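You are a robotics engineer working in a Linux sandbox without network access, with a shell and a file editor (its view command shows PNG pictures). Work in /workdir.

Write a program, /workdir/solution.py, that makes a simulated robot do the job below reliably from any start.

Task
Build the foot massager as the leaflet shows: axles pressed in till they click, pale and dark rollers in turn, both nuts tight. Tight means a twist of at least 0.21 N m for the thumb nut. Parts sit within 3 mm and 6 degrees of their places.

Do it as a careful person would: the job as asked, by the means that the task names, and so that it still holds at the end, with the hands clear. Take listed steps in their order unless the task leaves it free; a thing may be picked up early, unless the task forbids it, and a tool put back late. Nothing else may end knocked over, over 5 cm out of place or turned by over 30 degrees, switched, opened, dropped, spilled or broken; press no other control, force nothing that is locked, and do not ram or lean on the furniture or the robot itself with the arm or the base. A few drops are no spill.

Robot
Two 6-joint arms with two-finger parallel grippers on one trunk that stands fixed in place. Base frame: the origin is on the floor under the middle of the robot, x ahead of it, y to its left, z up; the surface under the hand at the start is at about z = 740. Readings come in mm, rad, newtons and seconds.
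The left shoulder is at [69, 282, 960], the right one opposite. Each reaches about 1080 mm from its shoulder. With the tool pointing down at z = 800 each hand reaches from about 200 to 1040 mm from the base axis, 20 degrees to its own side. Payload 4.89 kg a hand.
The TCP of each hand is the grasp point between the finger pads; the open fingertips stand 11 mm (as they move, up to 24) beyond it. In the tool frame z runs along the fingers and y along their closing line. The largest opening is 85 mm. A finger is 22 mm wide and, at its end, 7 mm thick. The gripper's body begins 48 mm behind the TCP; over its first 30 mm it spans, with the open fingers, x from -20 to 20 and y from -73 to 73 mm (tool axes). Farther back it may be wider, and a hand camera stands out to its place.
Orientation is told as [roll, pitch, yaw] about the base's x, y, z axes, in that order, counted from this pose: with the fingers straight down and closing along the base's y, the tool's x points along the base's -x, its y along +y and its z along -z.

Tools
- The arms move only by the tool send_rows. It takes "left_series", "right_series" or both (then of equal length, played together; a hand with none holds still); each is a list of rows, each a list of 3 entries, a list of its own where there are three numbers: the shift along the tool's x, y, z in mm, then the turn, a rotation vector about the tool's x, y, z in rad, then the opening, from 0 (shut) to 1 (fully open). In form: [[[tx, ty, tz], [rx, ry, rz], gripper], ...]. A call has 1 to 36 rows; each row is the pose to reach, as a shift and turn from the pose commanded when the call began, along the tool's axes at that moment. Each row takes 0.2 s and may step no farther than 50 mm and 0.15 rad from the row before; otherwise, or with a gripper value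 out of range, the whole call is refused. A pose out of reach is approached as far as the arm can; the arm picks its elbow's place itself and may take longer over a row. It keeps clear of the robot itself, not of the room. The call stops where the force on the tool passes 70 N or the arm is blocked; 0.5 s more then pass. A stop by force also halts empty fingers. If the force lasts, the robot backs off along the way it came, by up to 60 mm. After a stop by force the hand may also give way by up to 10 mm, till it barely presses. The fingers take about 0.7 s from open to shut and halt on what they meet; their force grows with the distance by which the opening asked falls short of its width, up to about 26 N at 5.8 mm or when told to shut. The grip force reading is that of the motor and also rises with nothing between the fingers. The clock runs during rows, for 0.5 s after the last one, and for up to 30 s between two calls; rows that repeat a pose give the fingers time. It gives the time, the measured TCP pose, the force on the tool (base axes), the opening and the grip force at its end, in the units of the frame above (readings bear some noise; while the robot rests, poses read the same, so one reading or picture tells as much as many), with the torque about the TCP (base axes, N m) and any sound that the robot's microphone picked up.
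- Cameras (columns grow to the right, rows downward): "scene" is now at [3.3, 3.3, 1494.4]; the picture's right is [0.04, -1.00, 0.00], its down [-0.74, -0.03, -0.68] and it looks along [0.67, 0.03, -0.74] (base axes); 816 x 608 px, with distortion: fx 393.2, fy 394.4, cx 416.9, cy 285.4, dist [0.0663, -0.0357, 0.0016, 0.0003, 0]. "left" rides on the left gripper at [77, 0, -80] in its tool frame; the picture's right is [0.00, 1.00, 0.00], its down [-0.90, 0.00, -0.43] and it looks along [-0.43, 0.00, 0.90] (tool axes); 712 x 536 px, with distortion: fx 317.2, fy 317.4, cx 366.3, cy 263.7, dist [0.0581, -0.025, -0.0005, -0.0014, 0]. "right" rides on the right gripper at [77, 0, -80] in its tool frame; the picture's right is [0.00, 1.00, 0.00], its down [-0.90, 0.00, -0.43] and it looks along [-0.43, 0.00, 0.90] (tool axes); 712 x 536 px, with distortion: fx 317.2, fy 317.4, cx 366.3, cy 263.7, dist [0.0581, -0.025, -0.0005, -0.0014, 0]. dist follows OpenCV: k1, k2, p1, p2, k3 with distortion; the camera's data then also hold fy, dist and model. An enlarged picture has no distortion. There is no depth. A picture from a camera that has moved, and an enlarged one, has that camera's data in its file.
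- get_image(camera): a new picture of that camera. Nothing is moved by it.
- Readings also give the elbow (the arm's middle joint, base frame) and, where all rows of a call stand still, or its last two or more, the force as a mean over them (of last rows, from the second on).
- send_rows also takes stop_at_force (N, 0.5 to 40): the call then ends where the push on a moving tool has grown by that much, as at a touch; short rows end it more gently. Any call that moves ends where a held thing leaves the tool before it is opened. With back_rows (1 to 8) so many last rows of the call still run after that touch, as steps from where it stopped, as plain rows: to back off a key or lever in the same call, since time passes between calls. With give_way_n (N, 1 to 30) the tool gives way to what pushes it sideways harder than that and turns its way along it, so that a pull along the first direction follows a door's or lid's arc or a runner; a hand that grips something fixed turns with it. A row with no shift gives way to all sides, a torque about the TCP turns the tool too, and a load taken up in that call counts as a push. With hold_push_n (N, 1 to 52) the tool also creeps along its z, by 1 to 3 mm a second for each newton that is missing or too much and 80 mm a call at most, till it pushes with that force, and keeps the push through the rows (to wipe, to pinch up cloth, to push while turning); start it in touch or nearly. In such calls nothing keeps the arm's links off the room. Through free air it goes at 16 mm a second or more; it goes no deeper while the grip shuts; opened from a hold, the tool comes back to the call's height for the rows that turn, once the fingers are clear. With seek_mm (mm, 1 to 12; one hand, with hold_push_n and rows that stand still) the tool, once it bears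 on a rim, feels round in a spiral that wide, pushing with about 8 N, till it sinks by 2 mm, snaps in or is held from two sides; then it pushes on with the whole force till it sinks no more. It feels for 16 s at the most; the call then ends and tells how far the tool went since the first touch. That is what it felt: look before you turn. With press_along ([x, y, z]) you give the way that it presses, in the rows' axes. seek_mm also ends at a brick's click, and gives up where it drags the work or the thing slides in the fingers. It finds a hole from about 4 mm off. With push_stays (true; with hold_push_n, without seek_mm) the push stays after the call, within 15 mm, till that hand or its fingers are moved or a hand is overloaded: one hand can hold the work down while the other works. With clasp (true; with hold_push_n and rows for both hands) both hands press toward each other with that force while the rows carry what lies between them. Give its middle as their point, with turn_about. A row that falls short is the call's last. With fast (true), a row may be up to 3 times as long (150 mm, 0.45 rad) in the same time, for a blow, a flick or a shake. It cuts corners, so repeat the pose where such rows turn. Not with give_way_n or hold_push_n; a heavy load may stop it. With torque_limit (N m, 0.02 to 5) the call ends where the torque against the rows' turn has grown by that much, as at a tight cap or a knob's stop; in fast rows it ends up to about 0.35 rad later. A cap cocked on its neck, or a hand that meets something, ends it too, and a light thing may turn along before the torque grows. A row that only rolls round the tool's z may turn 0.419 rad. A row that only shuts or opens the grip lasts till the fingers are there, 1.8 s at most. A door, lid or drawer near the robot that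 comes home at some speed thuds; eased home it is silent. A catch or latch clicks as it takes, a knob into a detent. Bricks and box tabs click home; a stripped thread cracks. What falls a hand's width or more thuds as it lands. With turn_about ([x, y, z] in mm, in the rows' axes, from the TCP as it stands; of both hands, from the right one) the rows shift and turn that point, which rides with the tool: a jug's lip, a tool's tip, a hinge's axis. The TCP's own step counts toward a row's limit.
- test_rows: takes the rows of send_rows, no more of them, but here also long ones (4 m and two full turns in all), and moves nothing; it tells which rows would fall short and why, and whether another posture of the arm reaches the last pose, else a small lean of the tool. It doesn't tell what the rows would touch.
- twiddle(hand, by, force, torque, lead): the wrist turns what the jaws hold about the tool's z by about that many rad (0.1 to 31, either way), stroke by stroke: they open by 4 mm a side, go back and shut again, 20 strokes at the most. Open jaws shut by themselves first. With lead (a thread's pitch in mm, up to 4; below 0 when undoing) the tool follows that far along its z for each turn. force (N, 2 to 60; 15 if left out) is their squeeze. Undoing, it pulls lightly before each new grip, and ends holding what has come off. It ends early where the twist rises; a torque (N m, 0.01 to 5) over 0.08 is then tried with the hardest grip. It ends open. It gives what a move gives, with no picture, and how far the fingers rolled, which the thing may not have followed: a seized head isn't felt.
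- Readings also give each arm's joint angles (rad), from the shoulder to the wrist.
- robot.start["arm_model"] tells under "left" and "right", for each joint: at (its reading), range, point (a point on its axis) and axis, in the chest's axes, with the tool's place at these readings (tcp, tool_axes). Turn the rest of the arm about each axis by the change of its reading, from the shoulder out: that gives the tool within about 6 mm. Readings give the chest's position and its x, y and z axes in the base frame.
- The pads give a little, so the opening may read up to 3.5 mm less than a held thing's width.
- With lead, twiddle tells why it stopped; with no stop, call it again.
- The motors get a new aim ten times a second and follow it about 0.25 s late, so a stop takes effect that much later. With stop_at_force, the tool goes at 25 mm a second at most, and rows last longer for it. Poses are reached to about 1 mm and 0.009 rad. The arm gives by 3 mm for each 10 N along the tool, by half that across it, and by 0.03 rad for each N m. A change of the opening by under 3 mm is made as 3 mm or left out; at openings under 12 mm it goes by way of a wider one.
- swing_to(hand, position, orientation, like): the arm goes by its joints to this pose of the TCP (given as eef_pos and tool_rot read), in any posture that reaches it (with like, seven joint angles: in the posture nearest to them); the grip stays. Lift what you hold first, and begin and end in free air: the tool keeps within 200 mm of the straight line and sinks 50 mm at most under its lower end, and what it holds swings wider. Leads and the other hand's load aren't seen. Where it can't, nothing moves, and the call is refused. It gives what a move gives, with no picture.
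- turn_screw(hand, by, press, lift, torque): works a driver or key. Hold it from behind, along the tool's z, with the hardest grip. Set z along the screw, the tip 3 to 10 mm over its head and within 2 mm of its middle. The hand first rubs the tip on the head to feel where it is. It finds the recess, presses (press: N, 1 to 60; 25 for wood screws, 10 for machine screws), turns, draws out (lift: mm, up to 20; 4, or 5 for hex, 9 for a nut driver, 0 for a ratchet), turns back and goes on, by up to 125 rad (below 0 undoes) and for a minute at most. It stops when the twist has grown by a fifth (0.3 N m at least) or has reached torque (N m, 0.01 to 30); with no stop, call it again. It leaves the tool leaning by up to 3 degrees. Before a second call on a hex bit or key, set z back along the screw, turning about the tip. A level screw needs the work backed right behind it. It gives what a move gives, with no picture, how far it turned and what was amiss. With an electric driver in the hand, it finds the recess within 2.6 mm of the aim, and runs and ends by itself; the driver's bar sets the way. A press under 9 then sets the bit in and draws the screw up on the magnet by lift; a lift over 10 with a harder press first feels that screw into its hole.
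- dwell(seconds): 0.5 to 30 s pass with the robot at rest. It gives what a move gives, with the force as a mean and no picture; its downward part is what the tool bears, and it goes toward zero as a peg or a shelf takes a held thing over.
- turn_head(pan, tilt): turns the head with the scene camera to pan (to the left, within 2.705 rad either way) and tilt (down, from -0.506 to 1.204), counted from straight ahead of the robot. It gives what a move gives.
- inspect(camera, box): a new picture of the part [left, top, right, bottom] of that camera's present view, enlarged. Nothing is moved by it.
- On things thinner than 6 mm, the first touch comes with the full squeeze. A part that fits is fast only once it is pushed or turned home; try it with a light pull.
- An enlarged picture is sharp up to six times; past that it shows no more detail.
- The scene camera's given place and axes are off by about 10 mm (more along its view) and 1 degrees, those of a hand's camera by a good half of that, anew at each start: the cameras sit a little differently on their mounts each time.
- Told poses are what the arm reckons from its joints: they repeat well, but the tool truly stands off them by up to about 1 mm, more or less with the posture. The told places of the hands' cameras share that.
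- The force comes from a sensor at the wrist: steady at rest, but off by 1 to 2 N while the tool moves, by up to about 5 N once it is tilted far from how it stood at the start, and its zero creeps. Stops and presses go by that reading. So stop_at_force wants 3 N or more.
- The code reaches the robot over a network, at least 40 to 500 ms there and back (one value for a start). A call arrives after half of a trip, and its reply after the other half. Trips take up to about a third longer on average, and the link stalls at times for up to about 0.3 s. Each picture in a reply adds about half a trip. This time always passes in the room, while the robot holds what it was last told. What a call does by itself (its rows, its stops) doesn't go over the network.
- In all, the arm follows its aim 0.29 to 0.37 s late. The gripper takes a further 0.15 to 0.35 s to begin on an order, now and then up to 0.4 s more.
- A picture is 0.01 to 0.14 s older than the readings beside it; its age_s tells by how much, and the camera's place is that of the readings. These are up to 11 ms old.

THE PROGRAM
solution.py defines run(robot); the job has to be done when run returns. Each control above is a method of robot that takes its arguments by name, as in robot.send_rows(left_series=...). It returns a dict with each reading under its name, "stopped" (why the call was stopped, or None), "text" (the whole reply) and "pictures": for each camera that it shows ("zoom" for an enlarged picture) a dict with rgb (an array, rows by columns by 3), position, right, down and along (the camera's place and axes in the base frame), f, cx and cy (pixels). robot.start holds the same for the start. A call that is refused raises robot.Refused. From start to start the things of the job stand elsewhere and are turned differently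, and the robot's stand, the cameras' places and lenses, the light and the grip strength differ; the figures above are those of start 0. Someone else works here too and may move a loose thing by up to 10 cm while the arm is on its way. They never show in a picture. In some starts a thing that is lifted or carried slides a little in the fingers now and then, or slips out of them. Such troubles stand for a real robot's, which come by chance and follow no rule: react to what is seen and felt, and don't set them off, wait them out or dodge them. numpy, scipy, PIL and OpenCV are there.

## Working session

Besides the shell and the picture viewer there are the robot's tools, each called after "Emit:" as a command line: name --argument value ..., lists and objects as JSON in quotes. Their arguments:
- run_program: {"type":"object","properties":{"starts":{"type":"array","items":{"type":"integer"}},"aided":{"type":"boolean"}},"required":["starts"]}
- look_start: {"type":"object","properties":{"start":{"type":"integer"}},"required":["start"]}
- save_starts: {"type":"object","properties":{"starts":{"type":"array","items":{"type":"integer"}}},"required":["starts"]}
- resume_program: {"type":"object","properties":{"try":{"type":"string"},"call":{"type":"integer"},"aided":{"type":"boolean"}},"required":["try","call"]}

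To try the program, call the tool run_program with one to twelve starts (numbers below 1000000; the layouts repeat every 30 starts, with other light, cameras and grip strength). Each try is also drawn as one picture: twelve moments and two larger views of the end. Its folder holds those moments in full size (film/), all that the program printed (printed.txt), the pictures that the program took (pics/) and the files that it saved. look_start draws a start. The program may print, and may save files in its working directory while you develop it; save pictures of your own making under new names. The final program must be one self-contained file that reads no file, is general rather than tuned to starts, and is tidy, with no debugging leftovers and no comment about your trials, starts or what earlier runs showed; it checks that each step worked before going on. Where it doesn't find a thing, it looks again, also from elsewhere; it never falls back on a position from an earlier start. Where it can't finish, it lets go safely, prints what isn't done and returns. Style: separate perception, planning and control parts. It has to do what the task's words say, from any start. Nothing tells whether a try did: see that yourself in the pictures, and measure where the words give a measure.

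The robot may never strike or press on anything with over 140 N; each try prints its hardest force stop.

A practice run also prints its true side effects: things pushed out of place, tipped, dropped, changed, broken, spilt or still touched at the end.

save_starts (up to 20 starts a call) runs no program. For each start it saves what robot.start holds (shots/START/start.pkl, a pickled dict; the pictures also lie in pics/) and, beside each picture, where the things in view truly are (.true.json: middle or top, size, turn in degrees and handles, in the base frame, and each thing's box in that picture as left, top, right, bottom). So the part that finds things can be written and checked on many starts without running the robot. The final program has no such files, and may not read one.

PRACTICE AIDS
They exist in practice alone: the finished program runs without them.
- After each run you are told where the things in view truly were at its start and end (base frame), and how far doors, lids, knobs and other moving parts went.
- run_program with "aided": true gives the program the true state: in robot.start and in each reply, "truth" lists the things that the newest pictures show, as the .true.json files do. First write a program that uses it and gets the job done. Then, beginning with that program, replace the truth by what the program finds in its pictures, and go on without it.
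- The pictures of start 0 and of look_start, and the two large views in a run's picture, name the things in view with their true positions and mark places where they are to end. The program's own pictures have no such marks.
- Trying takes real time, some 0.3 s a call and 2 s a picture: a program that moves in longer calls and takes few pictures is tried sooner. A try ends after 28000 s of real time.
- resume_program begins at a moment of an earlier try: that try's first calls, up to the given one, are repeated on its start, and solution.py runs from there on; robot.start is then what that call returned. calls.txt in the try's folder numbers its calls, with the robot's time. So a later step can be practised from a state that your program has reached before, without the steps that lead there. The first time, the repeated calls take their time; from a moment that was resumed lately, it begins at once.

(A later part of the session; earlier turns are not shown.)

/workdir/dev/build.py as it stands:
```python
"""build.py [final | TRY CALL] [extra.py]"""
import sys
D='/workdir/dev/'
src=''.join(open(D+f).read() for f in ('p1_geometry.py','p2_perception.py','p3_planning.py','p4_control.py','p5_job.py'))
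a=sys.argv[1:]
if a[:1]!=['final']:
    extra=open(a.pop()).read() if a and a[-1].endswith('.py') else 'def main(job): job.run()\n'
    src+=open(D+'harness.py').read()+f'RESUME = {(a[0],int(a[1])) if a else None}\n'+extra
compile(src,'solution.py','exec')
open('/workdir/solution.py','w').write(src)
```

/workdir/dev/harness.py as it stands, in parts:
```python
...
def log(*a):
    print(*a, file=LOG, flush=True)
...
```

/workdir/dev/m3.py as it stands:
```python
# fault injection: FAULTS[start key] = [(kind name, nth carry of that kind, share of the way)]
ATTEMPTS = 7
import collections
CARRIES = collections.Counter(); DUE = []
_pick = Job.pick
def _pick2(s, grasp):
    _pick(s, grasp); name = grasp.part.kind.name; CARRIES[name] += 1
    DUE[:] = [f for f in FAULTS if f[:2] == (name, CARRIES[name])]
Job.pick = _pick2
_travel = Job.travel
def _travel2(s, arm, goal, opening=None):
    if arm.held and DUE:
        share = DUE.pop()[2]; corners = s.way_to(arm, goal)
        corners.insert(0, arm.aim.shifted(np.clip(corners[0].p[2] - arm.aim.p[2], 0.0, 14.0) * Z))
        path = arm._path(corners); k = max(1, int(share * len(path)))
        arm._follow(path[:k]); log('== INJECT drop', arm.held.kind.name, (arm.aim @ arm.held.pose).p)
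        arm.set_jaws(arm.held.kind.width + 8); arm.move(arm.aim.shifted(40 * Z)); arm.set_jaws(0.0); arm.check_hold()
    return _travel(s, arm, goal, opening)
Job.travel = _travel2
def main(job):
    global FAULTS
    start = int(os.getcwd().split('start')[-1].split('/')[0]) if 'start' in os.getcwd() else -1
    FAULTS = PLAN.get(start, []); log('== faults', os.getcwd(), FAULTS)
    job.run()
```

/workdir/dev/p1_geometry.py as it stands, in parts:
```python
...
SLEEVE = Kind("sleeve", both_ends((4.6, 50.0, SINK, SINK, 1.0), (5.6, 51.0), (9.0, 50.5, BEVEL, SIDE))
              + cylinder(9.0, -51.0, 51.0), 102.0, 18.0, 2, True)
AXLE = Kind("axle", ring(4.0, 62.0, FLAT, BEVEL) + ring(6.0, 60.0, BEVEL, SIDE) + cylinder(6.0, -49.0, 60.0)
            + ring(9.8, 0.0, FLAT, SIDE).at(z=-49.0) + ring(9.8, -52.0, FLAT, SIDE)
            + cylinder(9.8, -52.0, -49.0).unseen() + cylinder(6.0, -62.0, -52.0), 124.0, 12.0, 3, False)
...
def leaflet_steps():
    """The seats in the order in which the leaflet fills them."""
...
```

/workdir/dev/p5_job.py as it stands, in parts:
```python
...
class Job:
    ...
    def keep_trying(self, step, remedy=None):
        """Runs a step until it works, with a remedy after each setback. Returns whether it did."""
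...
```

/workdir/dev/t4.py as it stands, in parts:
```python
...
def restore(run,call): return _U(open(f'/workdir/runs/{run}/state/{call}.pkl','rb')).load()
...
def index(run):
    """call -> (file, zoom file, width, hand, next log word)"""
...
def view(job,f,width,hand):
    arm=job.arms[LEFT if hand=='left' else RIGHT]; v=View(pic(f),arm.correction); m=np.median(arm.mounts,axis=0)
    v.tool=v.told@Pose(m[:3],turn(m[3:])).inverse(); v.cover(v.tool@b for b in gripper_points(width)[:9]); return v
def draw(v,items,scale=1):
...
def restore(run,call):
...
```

```bash
cd /workdir; cat > dev/w2.py <<'E'
PLAN = {2: [('axle', 2, 0.5)], 5: [('axle', 1, 0.25), ('sleeve', 1, 0.6)], 9: [('pale roller', 1, 0.9)], 1: [('drilled rail', 1, 0.3)]}
WHAT = {2: [0,1,2,3,4], 5: [0,1,15,16], 9: [0,1,2,3,4,5], 1: [15,16,17,18,19]}
def main(job):
    global FAULTS
    start = int(os.getcwd().split('start')[-1].split('/')[0]) if 'start' in os.getcwd() else -1
    FAULTS = PLAN.get(start, []); log('== faults', os.getcwd(), FAULTS)
    S = leaflet_steps()
    job.keep_trying(job.get_bearings)
    job.keep_trying(partial(job.make_room, S[17]), partial(job.recover, S[17]))
    for k in WHAT[start]:
        if not job.keep_trying(partial(job.complete, S[k]), partial(job.recover, S[k])): print('GAVE UP', S[k]); break
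    job.keep_trying(job.withdraw)
E
sed -i 's/^ATTEMPTS = 7/ATTEMPTS = 5/' dev/m3.py; cat dev/m3.py dev/w2.py > dev/tmp.py; python3 dev/build.py dev/tmp.py; grep -h "== faults" runs/016*/log.txt
```

```text
== faults /workdir/runs/016_start1 []
== faults /workdir/runs/016_start3 [('axle', 2, 0.5), ('pale roller', 3, 0.6), ('sleeve', 1, 0.4)]
== faults /workdir/runs/016_start4 []
== faults /workdir/runs/016_start5 [('axle', 3, 0.2), ('dark roller', 2, 0.3), ('sleeve', 2, 0.7), ('drilled rail', 1, 0.15)]
```

Emit:
run_program --starts '[1,2,5,9]'

```text
start 1: the program ran to its end; ended at 933 s after 251 calls; force stops 0; side effects: none; picture: runs/017_start1/film.png
truly, at the start (base frame, mm): rod rail middle [672.0, 132.0, 816.0], turned -92.0 degrees; pale roller middle [551.0, 492.0, 760.0], turned -15.0 degrees; dark roller middle [623.0, -88.0, 760.0], turned -92.0 degrees; pale roller middle [562.0, -60.0, 760.0], turned -157.0 degrees; dark roller middle [666.0, 526.0, 760.0], turned -15.0 degrees; pale roller middle [562.0, 429.0, 760.0], turned -95.0 degrees; dark roller middle [620.0, -168.0, 760.0], turned -92.0 degrees; pale roller middle [542.0, -165.0, 760.0], turned -92.0 degrees; dark roller middle [640.0, 422.0, 760.0], turned -95.0 degrees; pale roller middle [555.0, 349.0, 760.0], turned -95.0 degrees; dark roller middle [617.0, -248.0, 760.0], turned -92.0 degrees; pale roller middle [533.0, -267.0, 760.0], turned -175.0 degrees; dark roller middle [633.0, 343.0, 760.0], turned -95.0 degrees; spacer sleeve middle [703.0, -76.0, 799.0], turned -92.0 degrees; spacer sleeve middle [701.0, -136.0, 799.0], turned -92.0 degrees; drilled rail middle [527.0, 127.0, 749.0], turned -72.0 degrees
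truly, at the end (base frame, mm): rod rail middle [672.0, 131.0, 816.0], turned -92.0 degrees; pale roller middle [551.0, 492.0, 760.0], turned -15.0 degrees; dark roller middle [623.0, -88.0, 760.0], turned -92.0 degrees; pale roller middle [562.0, -60.0, 760.0], turned -157.0 degrees; dark roller middle [666.0, 526.0, 760.0], turned -15.0 degrees; pale roller middle [562.0, 429.0, 760.0], turned -95.0 degrees; dark roller middle [620.0, -168.0, 760.0], turned -92.0 degrees; pale roller middle [542.0, -165.0, 760.0], turned -92.0 degrees; dark roller middle [640.0, 422.0, 760.0], turned -95.0 degrees; pale roller middle [555.0, 349.0, 760.0], turned -95.0 degrees; dark roller middle [617.0, -248.0, 760.0], turned -92.0 degrees; pale roller middle [533.0, -267.0, 760.0], turned -175.0 degrees; dark roller middle [633.0, 343.0, 760.0], turned -95.0 degrees; spacer sleeve middle [668.0, 24.0, 809.0], turned -29.0 degrees; spacer sleeve middle [676.0, 239.0, 809.0], turned -153.0 degrees; drilled rail middle [671.0, 132.0, 869.0], turned -92.0 degrees
Setback: the drilled rail is not in the hand.

start 2: the program ran to its end; ended at 362 s after 142 calls; force stops 0; side effects: none; picture: runs/017_start2/film.png
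truly, at the start (base frame, mm): rod rail middle [772.0, -60.0, 816.0], turned -60.0 degrees; pale roller middle [629.0, 331.0, 760.0], turned -12.0 degrees; dark roller middle [680.0, -285.0, 760.0], turned -90.0 degrees; pale roller middle [579.0, -278.0, 760.0], turned 22.0 degrees; dark roller middle [694.0, 315.0, 760.0], turned -89.0 degrees; pale roller middle [617.0, 234.0, 760.0], turned -89.0 degrees; dark roller middle [680.0, -365.0, 760.0], turned -90.0 degrees; pale roller middle [572.0, -351.0, 760.0], turned 92.0 degrees; dark roller middle [695.0, 235.0, 760.0], turned -89.0 degrees; pale roller middle [618.0, 154.0, 760.0], turned -89.0 degrees; dark roller middle [706.0, -429.0, 760.0], turned -76.0 degrees; pale roller middle [587.0, -443.0, 760.0], turned 82.0 degrees; dark roller middle [704.0, 172.0, 760.0], turned -156.0 degrees; spacer sleeve middle [760.0, -270.0, 799.0], turned -90.0 degrees; spacer sleeve middle [760.0, -330.0, 799.0], turned -90.0 degrees; drilled rail middle [604.0, -68.0, 749.0], turned -103.0 degrees
truly, at the end (base frame, mm): rod rail middle [774.0, -60.0, 816.0], turned -60.0 degrees; pale roller middle [629.0, 331.0, 760.0], turned -12.0 degrees; dark roller middle [680.0, -285.0, 760.0], turned -90.0 degrees; pale roller middle [579.0, -278.0, 760.0], turned 22.0 degrees; dark roller middle [694.0, 315.0, 760.0], turned -89.0 degrees; pale roller middle [617.0, 234.0, 760.0], turned -89.0 degrees; dark roller middle [680.0, -365.0, 760.0], turned -90.0 degrees; pale roller middle [572.0, -351.0, 760.0], turned 92.0 degrees; dark roller middle [695.0, 235.0, 760.0], turned -89.0 degrees; pale roller middle [618.0, 154.0, 760.0], turned -89.0 degrees; dark roller middle [706.0, -429.0, 760.0], turned -76.0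 degrees; pale roller middle [587.0, -443.0, 760.0], turned 82.0 degrees; dark roller middle [704.0, 172.0, 760.0], turned -156.0 degrees; spacer sleeve middle [760.0, -270.0, 799.0], turned -90.0 degrees; spacer sleeve middle [760.0, -330.0, 799.0], turned -90.0 degrees; drilled rail middle [604.0, -68.0, 749.0], turned -103.0 degrees
Setback: the axle is not in the hand.
Setback: no axle can be taken.
Setback: no axle can be taken.
Setback: no axle can be taken.
Setback: no axle can be taken.
Setback: no axle can be taken.
GAVE UP left axle

start 5: the program ran to its end; ended at 611 s after 262 calls; force stops 0; side effects: none; picture: runs/017_start5/film.png
truly, at the start (base frame, mm): rod rail middle [700.0, 20.0, 816.0], turned -70.0 degrees; pale roller middle [558.0, 396.0, 760.0], turned -53.0 degrees; dark roller middle [630.0, -185.0, 760.0], turned -90.0 degrees; pale roller middle [552.0, -185.0, 760.0], turned -90.0 degrees; dark roller middle [626.0, 431.0, 760.0], turned -32.0 degrees; pale roller middle [553.0, 320.0, 760.0], turned -86.0 degrees; dark roller middle [630.0, -265.0, 760.0], turned -90.0 degrees; pale roller middle [546.0, -283.0, 760.0], turned -30.0 degrees; dark roller middle [646.0, 326.0, 760.0], turned -48.0 degrees; pale roller middle [554.0, 259.0, 760.0], turned -65.0 degrees; dark roller middle [652.0, -326.0, 760.0], turned -87.0 degrees; pale roller middle [552.0, -345.0, 760.0], turned -90.0 degrees; dark roller middle [636.0, 246.0, 760.0], turned -86.0 degrees; spacer sleeve middle [710.0, -170.0, 799.0], turned -90.0 degrees; spacer sleeve middle [710.0, -230.0, 799.0], turned -90.0 degrees; drilled rail middle [566.0, 38.0, 749.0], turned -93.0 degrees
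truly, at the end (base frame, mm): rod rail middle [701.0, 21.0, 816.0], turned -70.0 degrees; pale roller middle [558.0, 396.0, 760.0], turned -53.0 degrees; dark roller middle [630.0, -185.0, 760.0], turned -90.0 degrees; pale roller middle [552.0, -185.0, 760.0], turned -90.0 degrees; dark roller middle [626.0, 431.0, 760.0], turned -32.0 degrees; pale roller middle [553.0, 320.0, 760.0], turned -86.0 degrees; dark roller middle [630.0, -265.0, 760.0], turned -90.0 degrees; pale roller middle [546.0, -283.0, 760.0], turned -30.0 degrees; dark roller middle [646.0, 326.0, 760.0], turned -48.0 degrees; pale roller middle [554.0, 259.0, 760.0], turned -65.0 degrees; dark roller middle [652.0, -326.0, 760.0], turned -87.0 degrees; pale roller middle [552.0, -345.0, 760.0], turned -90.0 degrees; dark roller middle [636.0, 246.0, 760.0], turned -86.0 degrees; spacer sleeve middle [664.0, 122.0, 809.0], turned -94.0 degrees; spacer sleeve middle [737.0, -81.0, 809.0], turned -149.0 degrees; drilled rail middle [566.0, 38.0, 749.0], turned -93.0 degrees
Setback: the axle is not in the hand.
Setback: the sleeve is not in the hand.
Setback: no sleeve is to be seen.

start 9: the program ran to its end; ended at 501 s after 213 calls; force stops 0; side effects: none; picture: runs/017_start9/film.png
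truly, at the start (base frame, mm): rod rail middle [648.0, 28.0, 816.0], turned -91.0 degrees; pale roller middle [536.0, 390.0, 760.0], turned -81.0 degrees; dark roller middle [630.0, -185.0, 760.0], turned -90.0 degrees; pale roller middle [550.0, -159.0, 760.0], turned 73.0 degrees; dark roller middle [613.0, 403.0, 760.0], turned -81.0 degrees; pale roller middle [549.0, 312.0, 760.0], turned -81.0 degrees; dark roller middle [765.0, -334.0, 757.0], turned 80.0 degrees; pale roller middle [552.0, -265.0, 760.0], turned -90.0 degrees; dark roller middle [626.0, 324.0, 760.0], turned -81.0 degrees; pale roller middle [551.0, 249.0, 760.0], turned -109.0 degrees; dark roller middle [627.0, -319.0, 760.0], turned -176.0 degrees; pale roller middle [540.0, -328.0, 760.0], turned 120.0 degrees; dark roller middle [631.0, 237.0, 760.0], turned -98.0 degrees; spacer sleeve middle [710.0, -170.0, 799.0], turned -90.0 degrees; spacer sleeve middle [710.0, -230.0, 799.0], turned -90.0 degrees; drilled rail middle [570.0, 13.0, 749.0], turned -88.0 degrees
truly, at the end (base frame, mm): rod rail middle [650.0, 28.0, 816.0], turned -91.0 degrees; pale roller middle [536.0, 390.0, 760.0], turned -81.0 degrees; dark roller middle [650.0, 27.0, 773.0], turned -21.0 degrees; pale roller middle [650.0, 80.0, 773.0], turned 110.0 degrees; dark roller middle [613.0, 403.0, 760.0], turned -81.0 degrees; pale roller middle [549.0, 312.0, 760.0], turned -81.0 degrees; dark roller middle [765.0, -334.0, 757.0], turned 80.0 degrees; pale roller middle [649.0, -24.0, 773.0], turned -61.0 degrees; dark roller middle [626.0, 324.0, 760.0], turned -81.0 degrees; pale roller middle [593.0, -115.0, 752.0], turned 140.0 degrees; dark roller middle [627.0, -319.0, 760.0], turned -176.0 degrees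; pale roller middle [540.0, -328.0, 760.0], turned 120.0 degrees; dark roller middle [631.0, 237.0, 760.0], turned -98.0 degrees; spacer sleeve middle [710.0, -170.0, 799.0], turned -90.0 degrees; spacer sleeve middle [710.0, -230.0, 799.0], turned -90.0 degrees; drilled rail middle [544.0, 20.0, 749.0], turned -89.0 degrees
Setback: the pale roller is not in the hand.
```

```bash
cd /workdir; for s in 1 2 5 9; do echo "--- $s"; grep -E "==|SETBACK|find_parts|heard" runs/017_start$s/log.txt | cut -c1-230; done
```

```text
--- 1
== faults /workdir/runs/017_start1 [('drilled rail', 1, 0.3)]
    find_parts 3.4s sleeve up=True want 2: [([704.0, -76.0, 799.0], 0), ([702.0, -136.0, 799.0], 0)]
    find_parts 1.2s dark roller up=True want 6: [([620.0, -168.0, 760.0], 0), ([623.0, -88.0, 760.0], 0), ([618.0, -248.0, 760.0], 0), ([666.0, 526.0, 759.0], 0), ([632.0, 343.0, 759.0], 0), ([639.0, 422.0, 759.0], 0)]
    find_parts 1.7s pale roller up=True want 6: [([533.0, -267.0, 760.0], 0), ([542.0, -165.0, 760.0], 0), ([562.0, -60.0, 760.0], 0), ([562.0, 430.0, 760.0], 0), ([554.0, 350.0, 759.0], 0), ([550.0, 493.0, 760.0], 0)]
    find_parts 9.1s nut up=False want 2: [([772.0, -220.0, 750.0], 0), ([697.0, -266.0, 758.0], 0)]
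    find_parts 3.7s axle up=True want 3: [([712.0, 335.0, 810.0], 0), ([726.0, 495.0, 810.0], 0), ([719.0, 415.0, 811.0], 0)]
== right sleeve (call 40, t 86.0)
== left sleeve (call 57, t 147.5)
== drilled rail (call 75, t 189.9)
== INJECT drop drilled rail [527.02 127.27 803.52]
!! SETBACK the drilled rail is not in the hand
== recover drilled rail (call 90, t 222.8)
    find_parts 1.0s dark roller up=True want 3: [([623.0, -88.0, 760.0], 0), ([620.0, -168.0, 760.0], 0), ([618.0, -248.0, 760.0], 0)]
    find_parts 0.8s pale roller up=True want 3: [([533.0, -267.0, 761.0], 0), ([562.0, -60.0, 760.0], 0), ([542.0, -166.0, 760.0], 0)]
    find_parts 5.0s nut up=False want 2: [([772.0, -220.0, 750.0], 0), ([697.0, -266.0, 758.0], 0)]
== drilled rail (call 102, t 239.9)
== right nut (call 126, t 292.3)
== tighten right nut (call 144, t 344.7)
== left nut (call 177, t 571.6)
== tighten left nut (call 212, t 674.6)
== END rss 360 cpu 89.96446958
--- 2
== faults /workdir/runs/017_start2 [('axle', 2, 0.5)]
    find_parts 4.1s sleeve up=True want 2: [([760.0, -270.0, 800.0], 0), ([760.0, -330.0, 800.0], 0)]
    find_parts 1.3s dark roller up=True want 6: [([680.0, -364.0, 761.0], 0), ([681.0, -284.0, 761.0], 0), ([706.0, -428.0, 761.0], 0), ([703.0, 172.0, 759.0], 0), ([695.0, 235.0, 759.0], 0), ([695.0, 315.0, 759.0], 0)]
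    find_parts 1.4s pale roller up=True want 6: [([618.0, 154.0, 759.0], 0), ([587.0, -442.0, 761.0], 0), ([629.0, 331.0, 759.0], 0), ([579.0, -278.0, 761.0], 0), ([617.0, 234.0, 759.0], 0), ([572.0, -350.0, 761.0], 0)]
    find_parts 7.6s nut up=False want 2: [([760.0, -460.0, 758.0], 0)]
    find_parts 2.2s axle up=True want 3: [([774.0, 316.0, 811.0], 0), ([776.0, 156.0, 810.0], 0), ([775.0, 236.0, 810.0], 0)]
    find_parts 4.1s nut up=False want 1: [([822.0, -390.0, 756.0], 89)]
== right axle (call 43, t 99.1)
  #58 156.9 send l n8 {'stop_at_force': 30.0} [795.6, -99.4, 867.4] [0.004, -0.36, -1.052] F [-2.9, 1.5, 22.9] M -0.04 w 11.6 38.7  {'heard': 'snap'}
== middle axle (call 61, t 160.3)
== INJECT drop axle [776.82 147.69 850.  ]
!! SETBACK the axle is not in the hand
== recover middle axle (call 74, t 183.9)
    find_parts 1.4s dark roller up=True want 3: [([703.0, 172.0, 759.0], 0), ([695.0, 315.0, 759.0], 0), ([695.0, 235.0, 759.0], 0)]
    find_parts 0.7s pale roller up=True want 3: [([618.0, 154.0, 759.0], 0), ([617.0, 234.0, 759.0], 0), ([629.0, 331.0, 759.0], 0)]
    find_parts 1.6s axle up=True want 2: [([774.0, 316.0, 810.0], 0)]
    find_parts 3.1s axle up=False want 1: [([727.0, 214.0, 755.0], 92)]
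== middle axle (call 84, t 198.2)
  #99 240.4 send l n8 {'stop_at_force': 30.0} [773.4, -60.2, 867.4] [0.002, -0.005, -1.051] F [-3.7, 2.6, 22.5] M -0.03 w 11.6 38.5  {'heard': 'snap'}
== left axle (call 102, t 243.4)
!! SETBACK no axle can be taken
== recover left axle (call 102, t 243.4)
    find_parts 1.3s dark roller up=True want 3: [([704.0, 172.0, 759.0], 0), ([695.0, 235.0, 759.0], 0), ([695.0, 315.0, 759.0], 0)]
    find_parts 0.6s pale roller up=True want 3: [([618.0, 154.0, 759.0], 0), ([629.0, 331.0, 759.0], 0), ([617.0, 234.0, 759.0], 0)]
    find_parts 2.2s axle up=True want 1: []
    find_parts 5.6s axle up=False want 1: [([727.0, 214.0, 755.0], 92)]
== left axle (call 114, t 261.6)
!! SETBACK no axle can be taken
== recover left axle (call 114, t 261.6)
    find_parts 1.2s dark roller up=True want 3: [([703.0, 172.0, 760.0], 0), ([695.0, 315.0, 760.0], 0), ([695.0, 235.0, 760.0], 0)]
    find_parts 0.6s pale roller up=True want 3: [([618.0, 154.0, 760.0], 0), ([617.0, 234.0, 760.0], 0), ([629.0, 331.0, 760.0], 0)]
    find_parts 1.2s axle up=True want 1: []
    find_parts 3.3s axle up=False want 1: [([727.0, 214.0, 755.0], 92)]
== left axle (call 123, t 291.7)
!! SETBACK no axle can be taken
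== recover left axle (call 123, t 291.7)
    find_parts 1.6s dark roller up=True want 3: [([695.0, 235.0, 759.0], 0), ([703.0, 172.0, 759.0], 0), ([695.0, 315.0, 760.0], 0)]
    find_parts 0.8s pale roller up=True want 3: [([618.0, 154.0, 759.0], 0), ([629.0, 331.0, 760.0], 0), ([617.0, 234.0, 760.0], 0)]
    find_parts 1.6s axle up=True want 1: []
    find_parts 3.6s axle up=False want 1: [([727.0, 214.0, 755.0], 92)]
== left axle (call 132, t 317.6)
!! SETBACK no axle can be taken
== recover left axle (call 132, t 317.6)
    find_parts 1.2s dark roller up=True want 3: [([695.0, 315.0, 759.0], 0), ([704.0, 172.0, 759.0], 0), ([695.0, 235.0, 759.0], 0)]
    find_parts 0.6s pale roller up=True want 3: [([618.0, 154.0, 759.0], 0), ([629.0, 331.0, 759.0], 0), ([617.0, 234.0, 759.0], 0)]
    find_parts 1.2s axle up=True want 1: []
    find_parts 5.2s axle up=False want 1: [([727.0, 214.0, 755.0], 92)]
== left axle (call 141, t 344.8)
!! SETBACK no axle can be taken
== END rss 371 cpu 128.506365953
--- 5
== faults /workdir/runs/017_start5 [('axle', 1, 0.25), ('sleeve', 1, 0.6)]
    find_parts 3.6s sleeve up=True want 2: [([710.0, -230.0, 799.0], 0), ([710.0, -170.0, 799.0], 0)]
    find_parts 1.8s dark roller up=True want 6: [([630.0, -265.0, 760.0], 0), ([626.0, 432.0, 758.0], 0), ([645.0, 327.0, 759.0], 0), ([635.0, 247.0, 759.0], 0), ([630.0, -185.0, 760.0], 0), ([652.0, -326.0, 760.0], 0)]
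    find_parts 1.5s pale roller up=True want 6: [([557.0, 396.0, 759.0], 0), ([553.0, 260.0, 759.0], 0), ([552.0, 321.0, 759.0], 0), ([552.0, -185.0, 760.0], 0), ([546.0, -283.0, 760.0], 0), ([552.0, -345.0, 760.0], 0)]
    find_parts 9.1s nut up=False want 2: [([717.0, -270.0, 758.0], 0), ([711.0, -360.0, 757.0], 0)]
    find_parts 3.7s axle up=True want 3: [([704.0, 412.0, 809.0], 0), ([710.0, 332.0, 809.0], 0), ([715.0, 253.0, 809.0], 0)]
== right axle (call 41, t 88.3)
== INJECT drop axle [715.35 252.68 850.  ]
!! SETBACK the axle is not in the hand
== recover right axle (call 53, t 129.5)
    find_parts 1.6s dark roller up=True want 3: [([635.0, 247.0, 759.0], 0), ([645.0, 327.0, 759.0], 0), ([626.0, 431.0, 759.0], 0)]
    find_parts 0.7s pale roller up=True want 3: [([553.0, 260.0, 759.0], 0), ([557.0, 396.0, 759.0], 0), ([552.0, 321.0, 759.0], 0)]
    find_parts 1.9s axle up=True want 3: [([704.0, 412.0, 809.0], 0), ([709.0, 332.0, 809.0], 0), ([715.0, 252.0, 809.0], 0)]
== right axle (call 63, t 142.4)
  #78 178.0 send l n8 {'stop_at_force': 30.0} [717.1, -28.7, 859.4] [0.0, -0.003, -1.229] F [-2.0, -1.0, 14.0] M 0.0 w 11.5 24.9  {'heard': 'snap'}
== middle axle (call 81, t 181.1)
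  #97 209.8 send l n8 {'stop_at_force': 30.0} [700.3, 19.6, 862.0] [0.003, -0.003, -1.23] F [-3.2, 1.8, 18.2] M 0.03 w 11.5 24.6  {'heard': 'snap'}
== right sleeve (call 100, t 212.8)
== INJECT drop sleeve [ 726.12 -132.6   887.01]
!! SETBACK the sleeve is not in the hand
== recover right sleeve (call 114, t 245.5)
    find_parts 2.4s sleeve up=True want 2: [([710.0, -230.0, 800.0], 0)]
    find_parts 1.2s dark roller up=True want 3: [([652.0, -326.0, 760.0], 0), ([630.0, -185.0, 760.0], 0), ([630.0, -265.0, 760.0], 0)]
    find_parts 1.2s pale roller up=True want 3: [([552.0, -185.0, 760.0], 0), ([546.0, -283.0, 760.0], 0), ([552.0, -345.0, 760.0], 0)]
    find_parts 7.5s nut up=False want 2: [([710.0, -360.0, 758.0], 0), ([717.0, -270.0, 758.0], 0)]
    find_parts 1.6s sleeve up=False want 1: []
    find_parts 1.3s sleeve up=True want 1: []
    find_parts 0.8s dark roller up=True want 3: [([636.0, 247.0, 759.0], 0), ([645.0, 327.0, 759.0], 0), ([626.0, 432.0, 759.0], 0)]
    find_parts 0.7s pale roller up=True want 3: [([557.0, 396.0, 759.0], 0), ([554.0, 260.0, 759.0], 0), ([552.0, 321.0, 759.0], 0)]
    find_parts 1.2s axle up=True want 1: [([704.0, 412.0, 809.0], 0)]
    find_parts 1.4s sleeve up=False want 1: []
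    find_parts 2.8s sleeve up=True want 1: []
    find_parts 0.9s dark roller up=True want 3: [([635.0, 247.0, 758.0], 0), ([626.0, 432.0, 758.0], 0), ([645.0, 327.0, 758.0], 0)]
    find_parts 0.8s pale roller up=True want 3: [([553.0, 260.0, 759.0], 0), ([557.0, 396.0, 759.0], 0), ([552.0, 321.0, 759.0], 0)]
    find_parts 2.1s axle up=True want 1: [([704.0, 412.0, 809.0], 0)]
    find_parts 4.6s sleeve up=False want 1: []
    find_parts 4.2s sleeve up=True want 2: [([710.0, -230.0, 799.0], 0)]
    find_parts 1.4s dark roller up=True want 3: [([630.0, -265.0, 760.0], 0), ([630.0, -185.0, 760.0], 0), ([652.0, -326.0, 760.0], 0)]
    find_parts 1.2s pale roller up=True want 3: [([552.0, -185.0, 760.0], 0), ([552.0, -345.0, 760.0], 0), ([546.0, -283.0, 760.0], 0)]
    find_parts 15.2s nut up=False want 2: [([717.0, -270.0, 758.0], 0), ([710.0, -360.0, 757.0], 0)]
    find_parts 9.8s sleeve up=False want 1: []
== right sleeve (call 173, t 373.3)
== left sleeve (call 189, t 439.3)
!! SETBACK no sleeve is to be seen
== recover left sleeve (call 189, t 439.3)
    find_parts 1.6s sleeve up=True want 1: []
    find_parts 0.8s dark roller up=True want 3: [([630.0, -185.0, 760.0], 0), ([630.0, -265.0, 760.0], 0), ([652.0, -326.0, 760.0], 0)]
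    find_parts 0.9s pale roller up=True want 3: [([552.0, -185.0, 760.0], 0), ([552.0, -345.0, 760.0], 0), ([546.0, -283.0, 760.0], 0)]
    find_parts 9.3s nut up=False want 2: [([717.0, -270.0, 758.0], 0), ([711.0, -360.0, 757.0], 0)]
    find_parts 2.2s sleeve up=False want 1: []
    find_parts 1.2s sleeve up=True want 1: []
    find_parts 0.6s dark roller up=True want 3: [([635.0, 247.0, 759.0], 0), ([645.0, 327.0, 759.0], 0), ([626.0, 432.0, 759.0], 0)]
    find_parts 0.6s pale roller up=True want 3: [([553.0, 260.0, 759.0], 0), ([557.0, 396.0, 759.0], 0), ([552.0, 321.0, 759.0], 0)]
    find_parts 1.0s axle up=True want 1: [([704.0, 412.0, 810.0], 0)]
    find_parts 1.2s sleeve up=False want 1: []
    find_parts 3.2s sleeve up=True want 1: []
    find_parts 1.2s dark roller up=True want 3: [([636.0, 247.0, 758.0], 0), ([645.0, 326.0, 758.0], 0), ([626.0, 431.0, 758.0], 0)]
    find_parts 0.9s pale roller up=True want 3: [([553.0, 260.0, 759.0], 0), ([552.0, 321.0, 759.0], 0), ([557.0, 396.0, 759.0], 0)]
    find_parts 2.5s axle up=True want 1: [([704.0, 412.0, 809.0], 0)]
    find_parts 7.2s sleeve up=False want 1: [([659.0, -99.0, 752.0], 85)]
== left sleeve (call 230, t 526.7)
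== END rss 417 cpu 210.039216477
--- 9
== faults /workdir/runs/017_start9 [('pale roller', 1, 0.9)]
    find_parts 3.6s sleeve up=True want 2: [([710.0, -169.0, 799.0], 0), ([711.0, -229.0, 799.0], 0)]
    find_parts 1.3s dark roller up=True want 6: [([766.0, -333.0, 757.0], 14), ([626.0, 324.0, 759.0], 0), ([631.0, 237.0, 759.0], 0), ([612.0, 403.0, 759.0], 0), ([630.0, -185.0, 760.0], 0), ([628.0, -319.0, 760.0], 0)]
    find_parts 1.6s pale roller up=True want 6: [([549.0, 311.0, 759.0], 0), ([551.0, 249.0, 759.0], 0), ([536.0, 390.0, 759.0], 0), ([550.0, -159.0, 759.0], 0), ([553.0, -265.0, 760.0], 0), ([541.0, -328.0, 760.0], 0)]
    find_parts 6.9s nut up=False want 2: [([691.0, -301.0, 758.0], 0), ([689.0, -363.0, 758.0], 0)]
    find_parts 3.9s axle up=True want 3: [([718.0, 258.0, 810.0], 0), ([691.0, 416.0, 810.0], 0), ([705.0, 337.0, 810.0], 0)]
== right axle (call 56, t 154.3)
  #73 193.4 send l n8 {'stop_at_force': 30.0} [647.4, -23.9, 865.8] [0.002, -0.005, -1.581] F [-3.3, -0.2, 23.6] M -0.04 w 11.7 33.6  {'heard': 'snap'}
== middle axle (call 76, t 196.6)
  #92 232.9 send l n8 {'stop_at_force': 30.0} [648.9, 27.9, 864.6] [0.0, -0.005, -1.585] F [-5.4, 0.6, 21.0] M -0.03 w 12.0 34.0  {'heard': 'snap'}
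== left axle (call 95, t 236.3)
  #111 274.6 send l n8 {'stop_at_force': 30.0} [649.6, 80.0, 865.1] [0.0, -0.002, -1.58] F [-4.8, 0.4, 21.1] M 0.04 w 12.0 33.7  {'heard': 'snap'}
== right pale roller of layer 1 (call 114, t 277.8)
== INJECT drop pale roller [640.35 -29.44 920.01]
  #125 306.0 send l n1  [640.7, -29.6, 936.2] [-0.002, -0.002, -1.532] F [-0.1, 0.5, -0.4] M -0.02 w 50.7 0.1  {'heard': 'thud'}
!! SETBACK the pale roller is not in the hand
== recover right pale roller of layer 1 (call 127, t 309.0)
    find_parts 1.1s dark roller up=True want 3: [([626.0, 324.0, 759.0], 0), ([613.0, 403.0, 759.0], 0), ([631.0, 237.0, 759.0], 0)]
    find_parts 0.4s pale roller up=True want 3: [([536.0, 390.0, 759.0], 0), ([549.0, 311.0, 759.0], 0)]
    find_parts 2.8s pale roller up=False want 1: []
    find_parts 1.2s sleeve up=True want 2: [([710.0, -169.0, 799.0], 0), ([711.0, -229.0, 799.0], 0)]
    find_parts 0.4s dark roller up=True want 3: [([766.0, -333.0, 757.0], 14), ([630.0, -185.0, 760.0], 0), ([628.0, -319.0, 760.0], 0)]
    find_parts 0.7s pale roller up=True want 4: [([541.0, -328.0, 760.0], 0), ([550.0, -159.0, 760.0], 0), ([594.0, -114.0, 752.0], 0), ([553.0, -265.0, 760.0], 0)]
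    find_parts 4.3s nut up=False want 2: [([691.0, -301.0, 758.0], 0), ([689.0, -363.0, 758.0], 0)]
== right pale roller of layer 1 (call 148, t 352.4)
== middle dark roller of layer 1 (call 166, t 402.3)
== left pale roller of layer 1 (call 191, t 451.5)
== END rss 369 cpu 94.558876151
```

View /workdir/runs/017_start2/film.png

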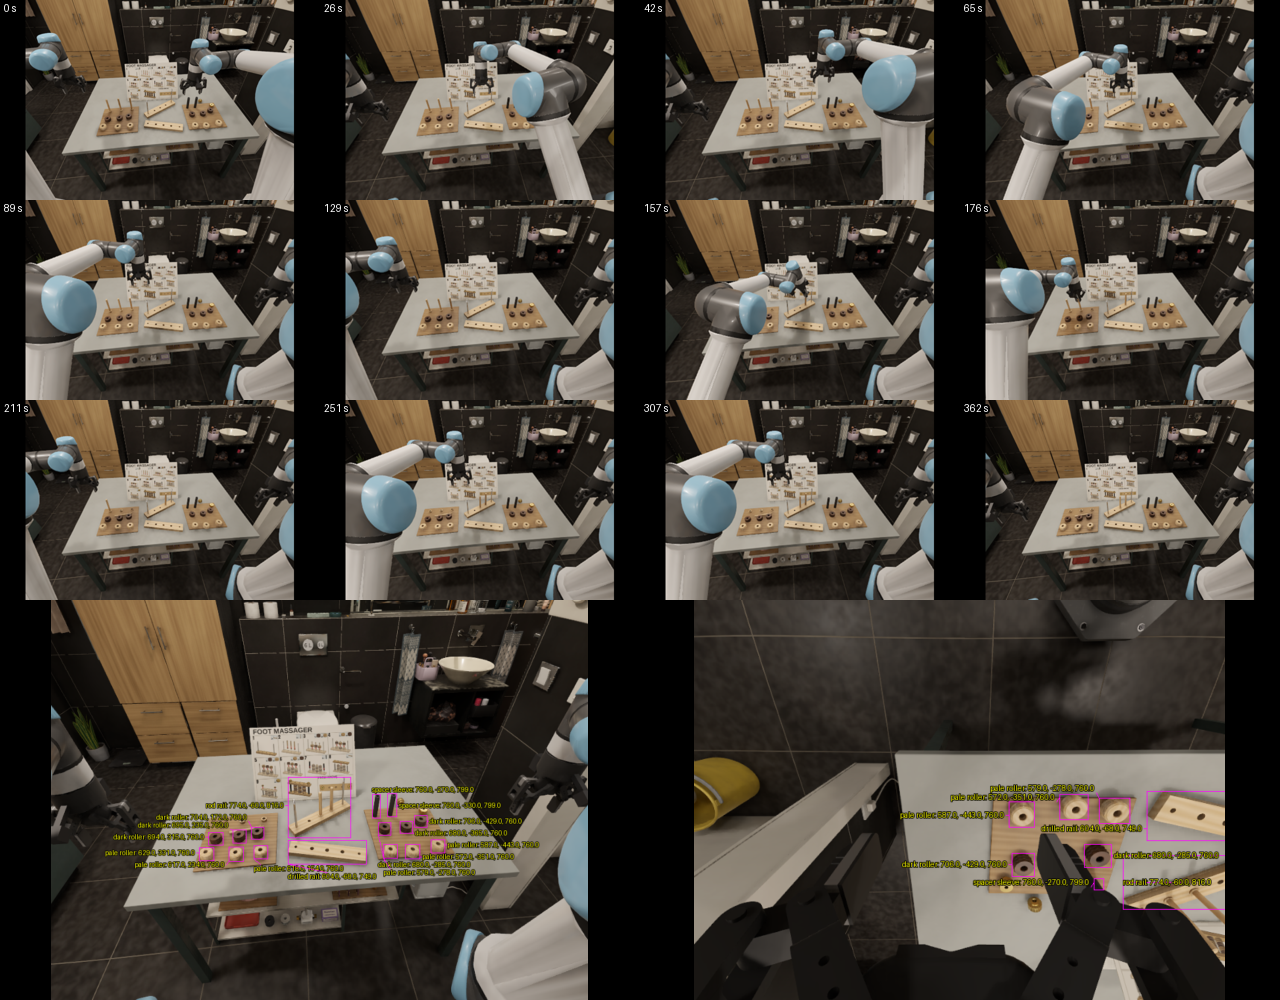

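```bash
cd /workdir; cat > dev/x.py <<'E'
exec(open('/workdir/dev/t4.py').read())
run='017_start2'; I=index(run); job=restore(run,114)
ims=[]
for c in [c for c in sorted(I) if 102<c<=114][:4]:
    f,z,w,h,_=I[c]; v=view(job,f,w,h); ims.append(draw(v,[(p.kind.shape,p.pose) for p in job.scene.loose if p.kind is AXLE]))
run='017_start5'; I=index(run); job=restore(run,230)
for c in [c for c in sorted(I) if 114<c<=130][:4]:
    f,z,w,h,_=I[c]; v=view(job,f,w,h); ims.append(draw(v,[(p.kind.shape,p.pose) for p in job.scene.loose if p.kind is SLEEVE]))
cv2.imwrite('/workdir/v/a.png',np.vstack([np.hstack(ims[:2]),np.hstack(ims[4:6]),np.hstack(ims[6:8])]))
E
python3 dev/x.py
```

```text
(no output)
```

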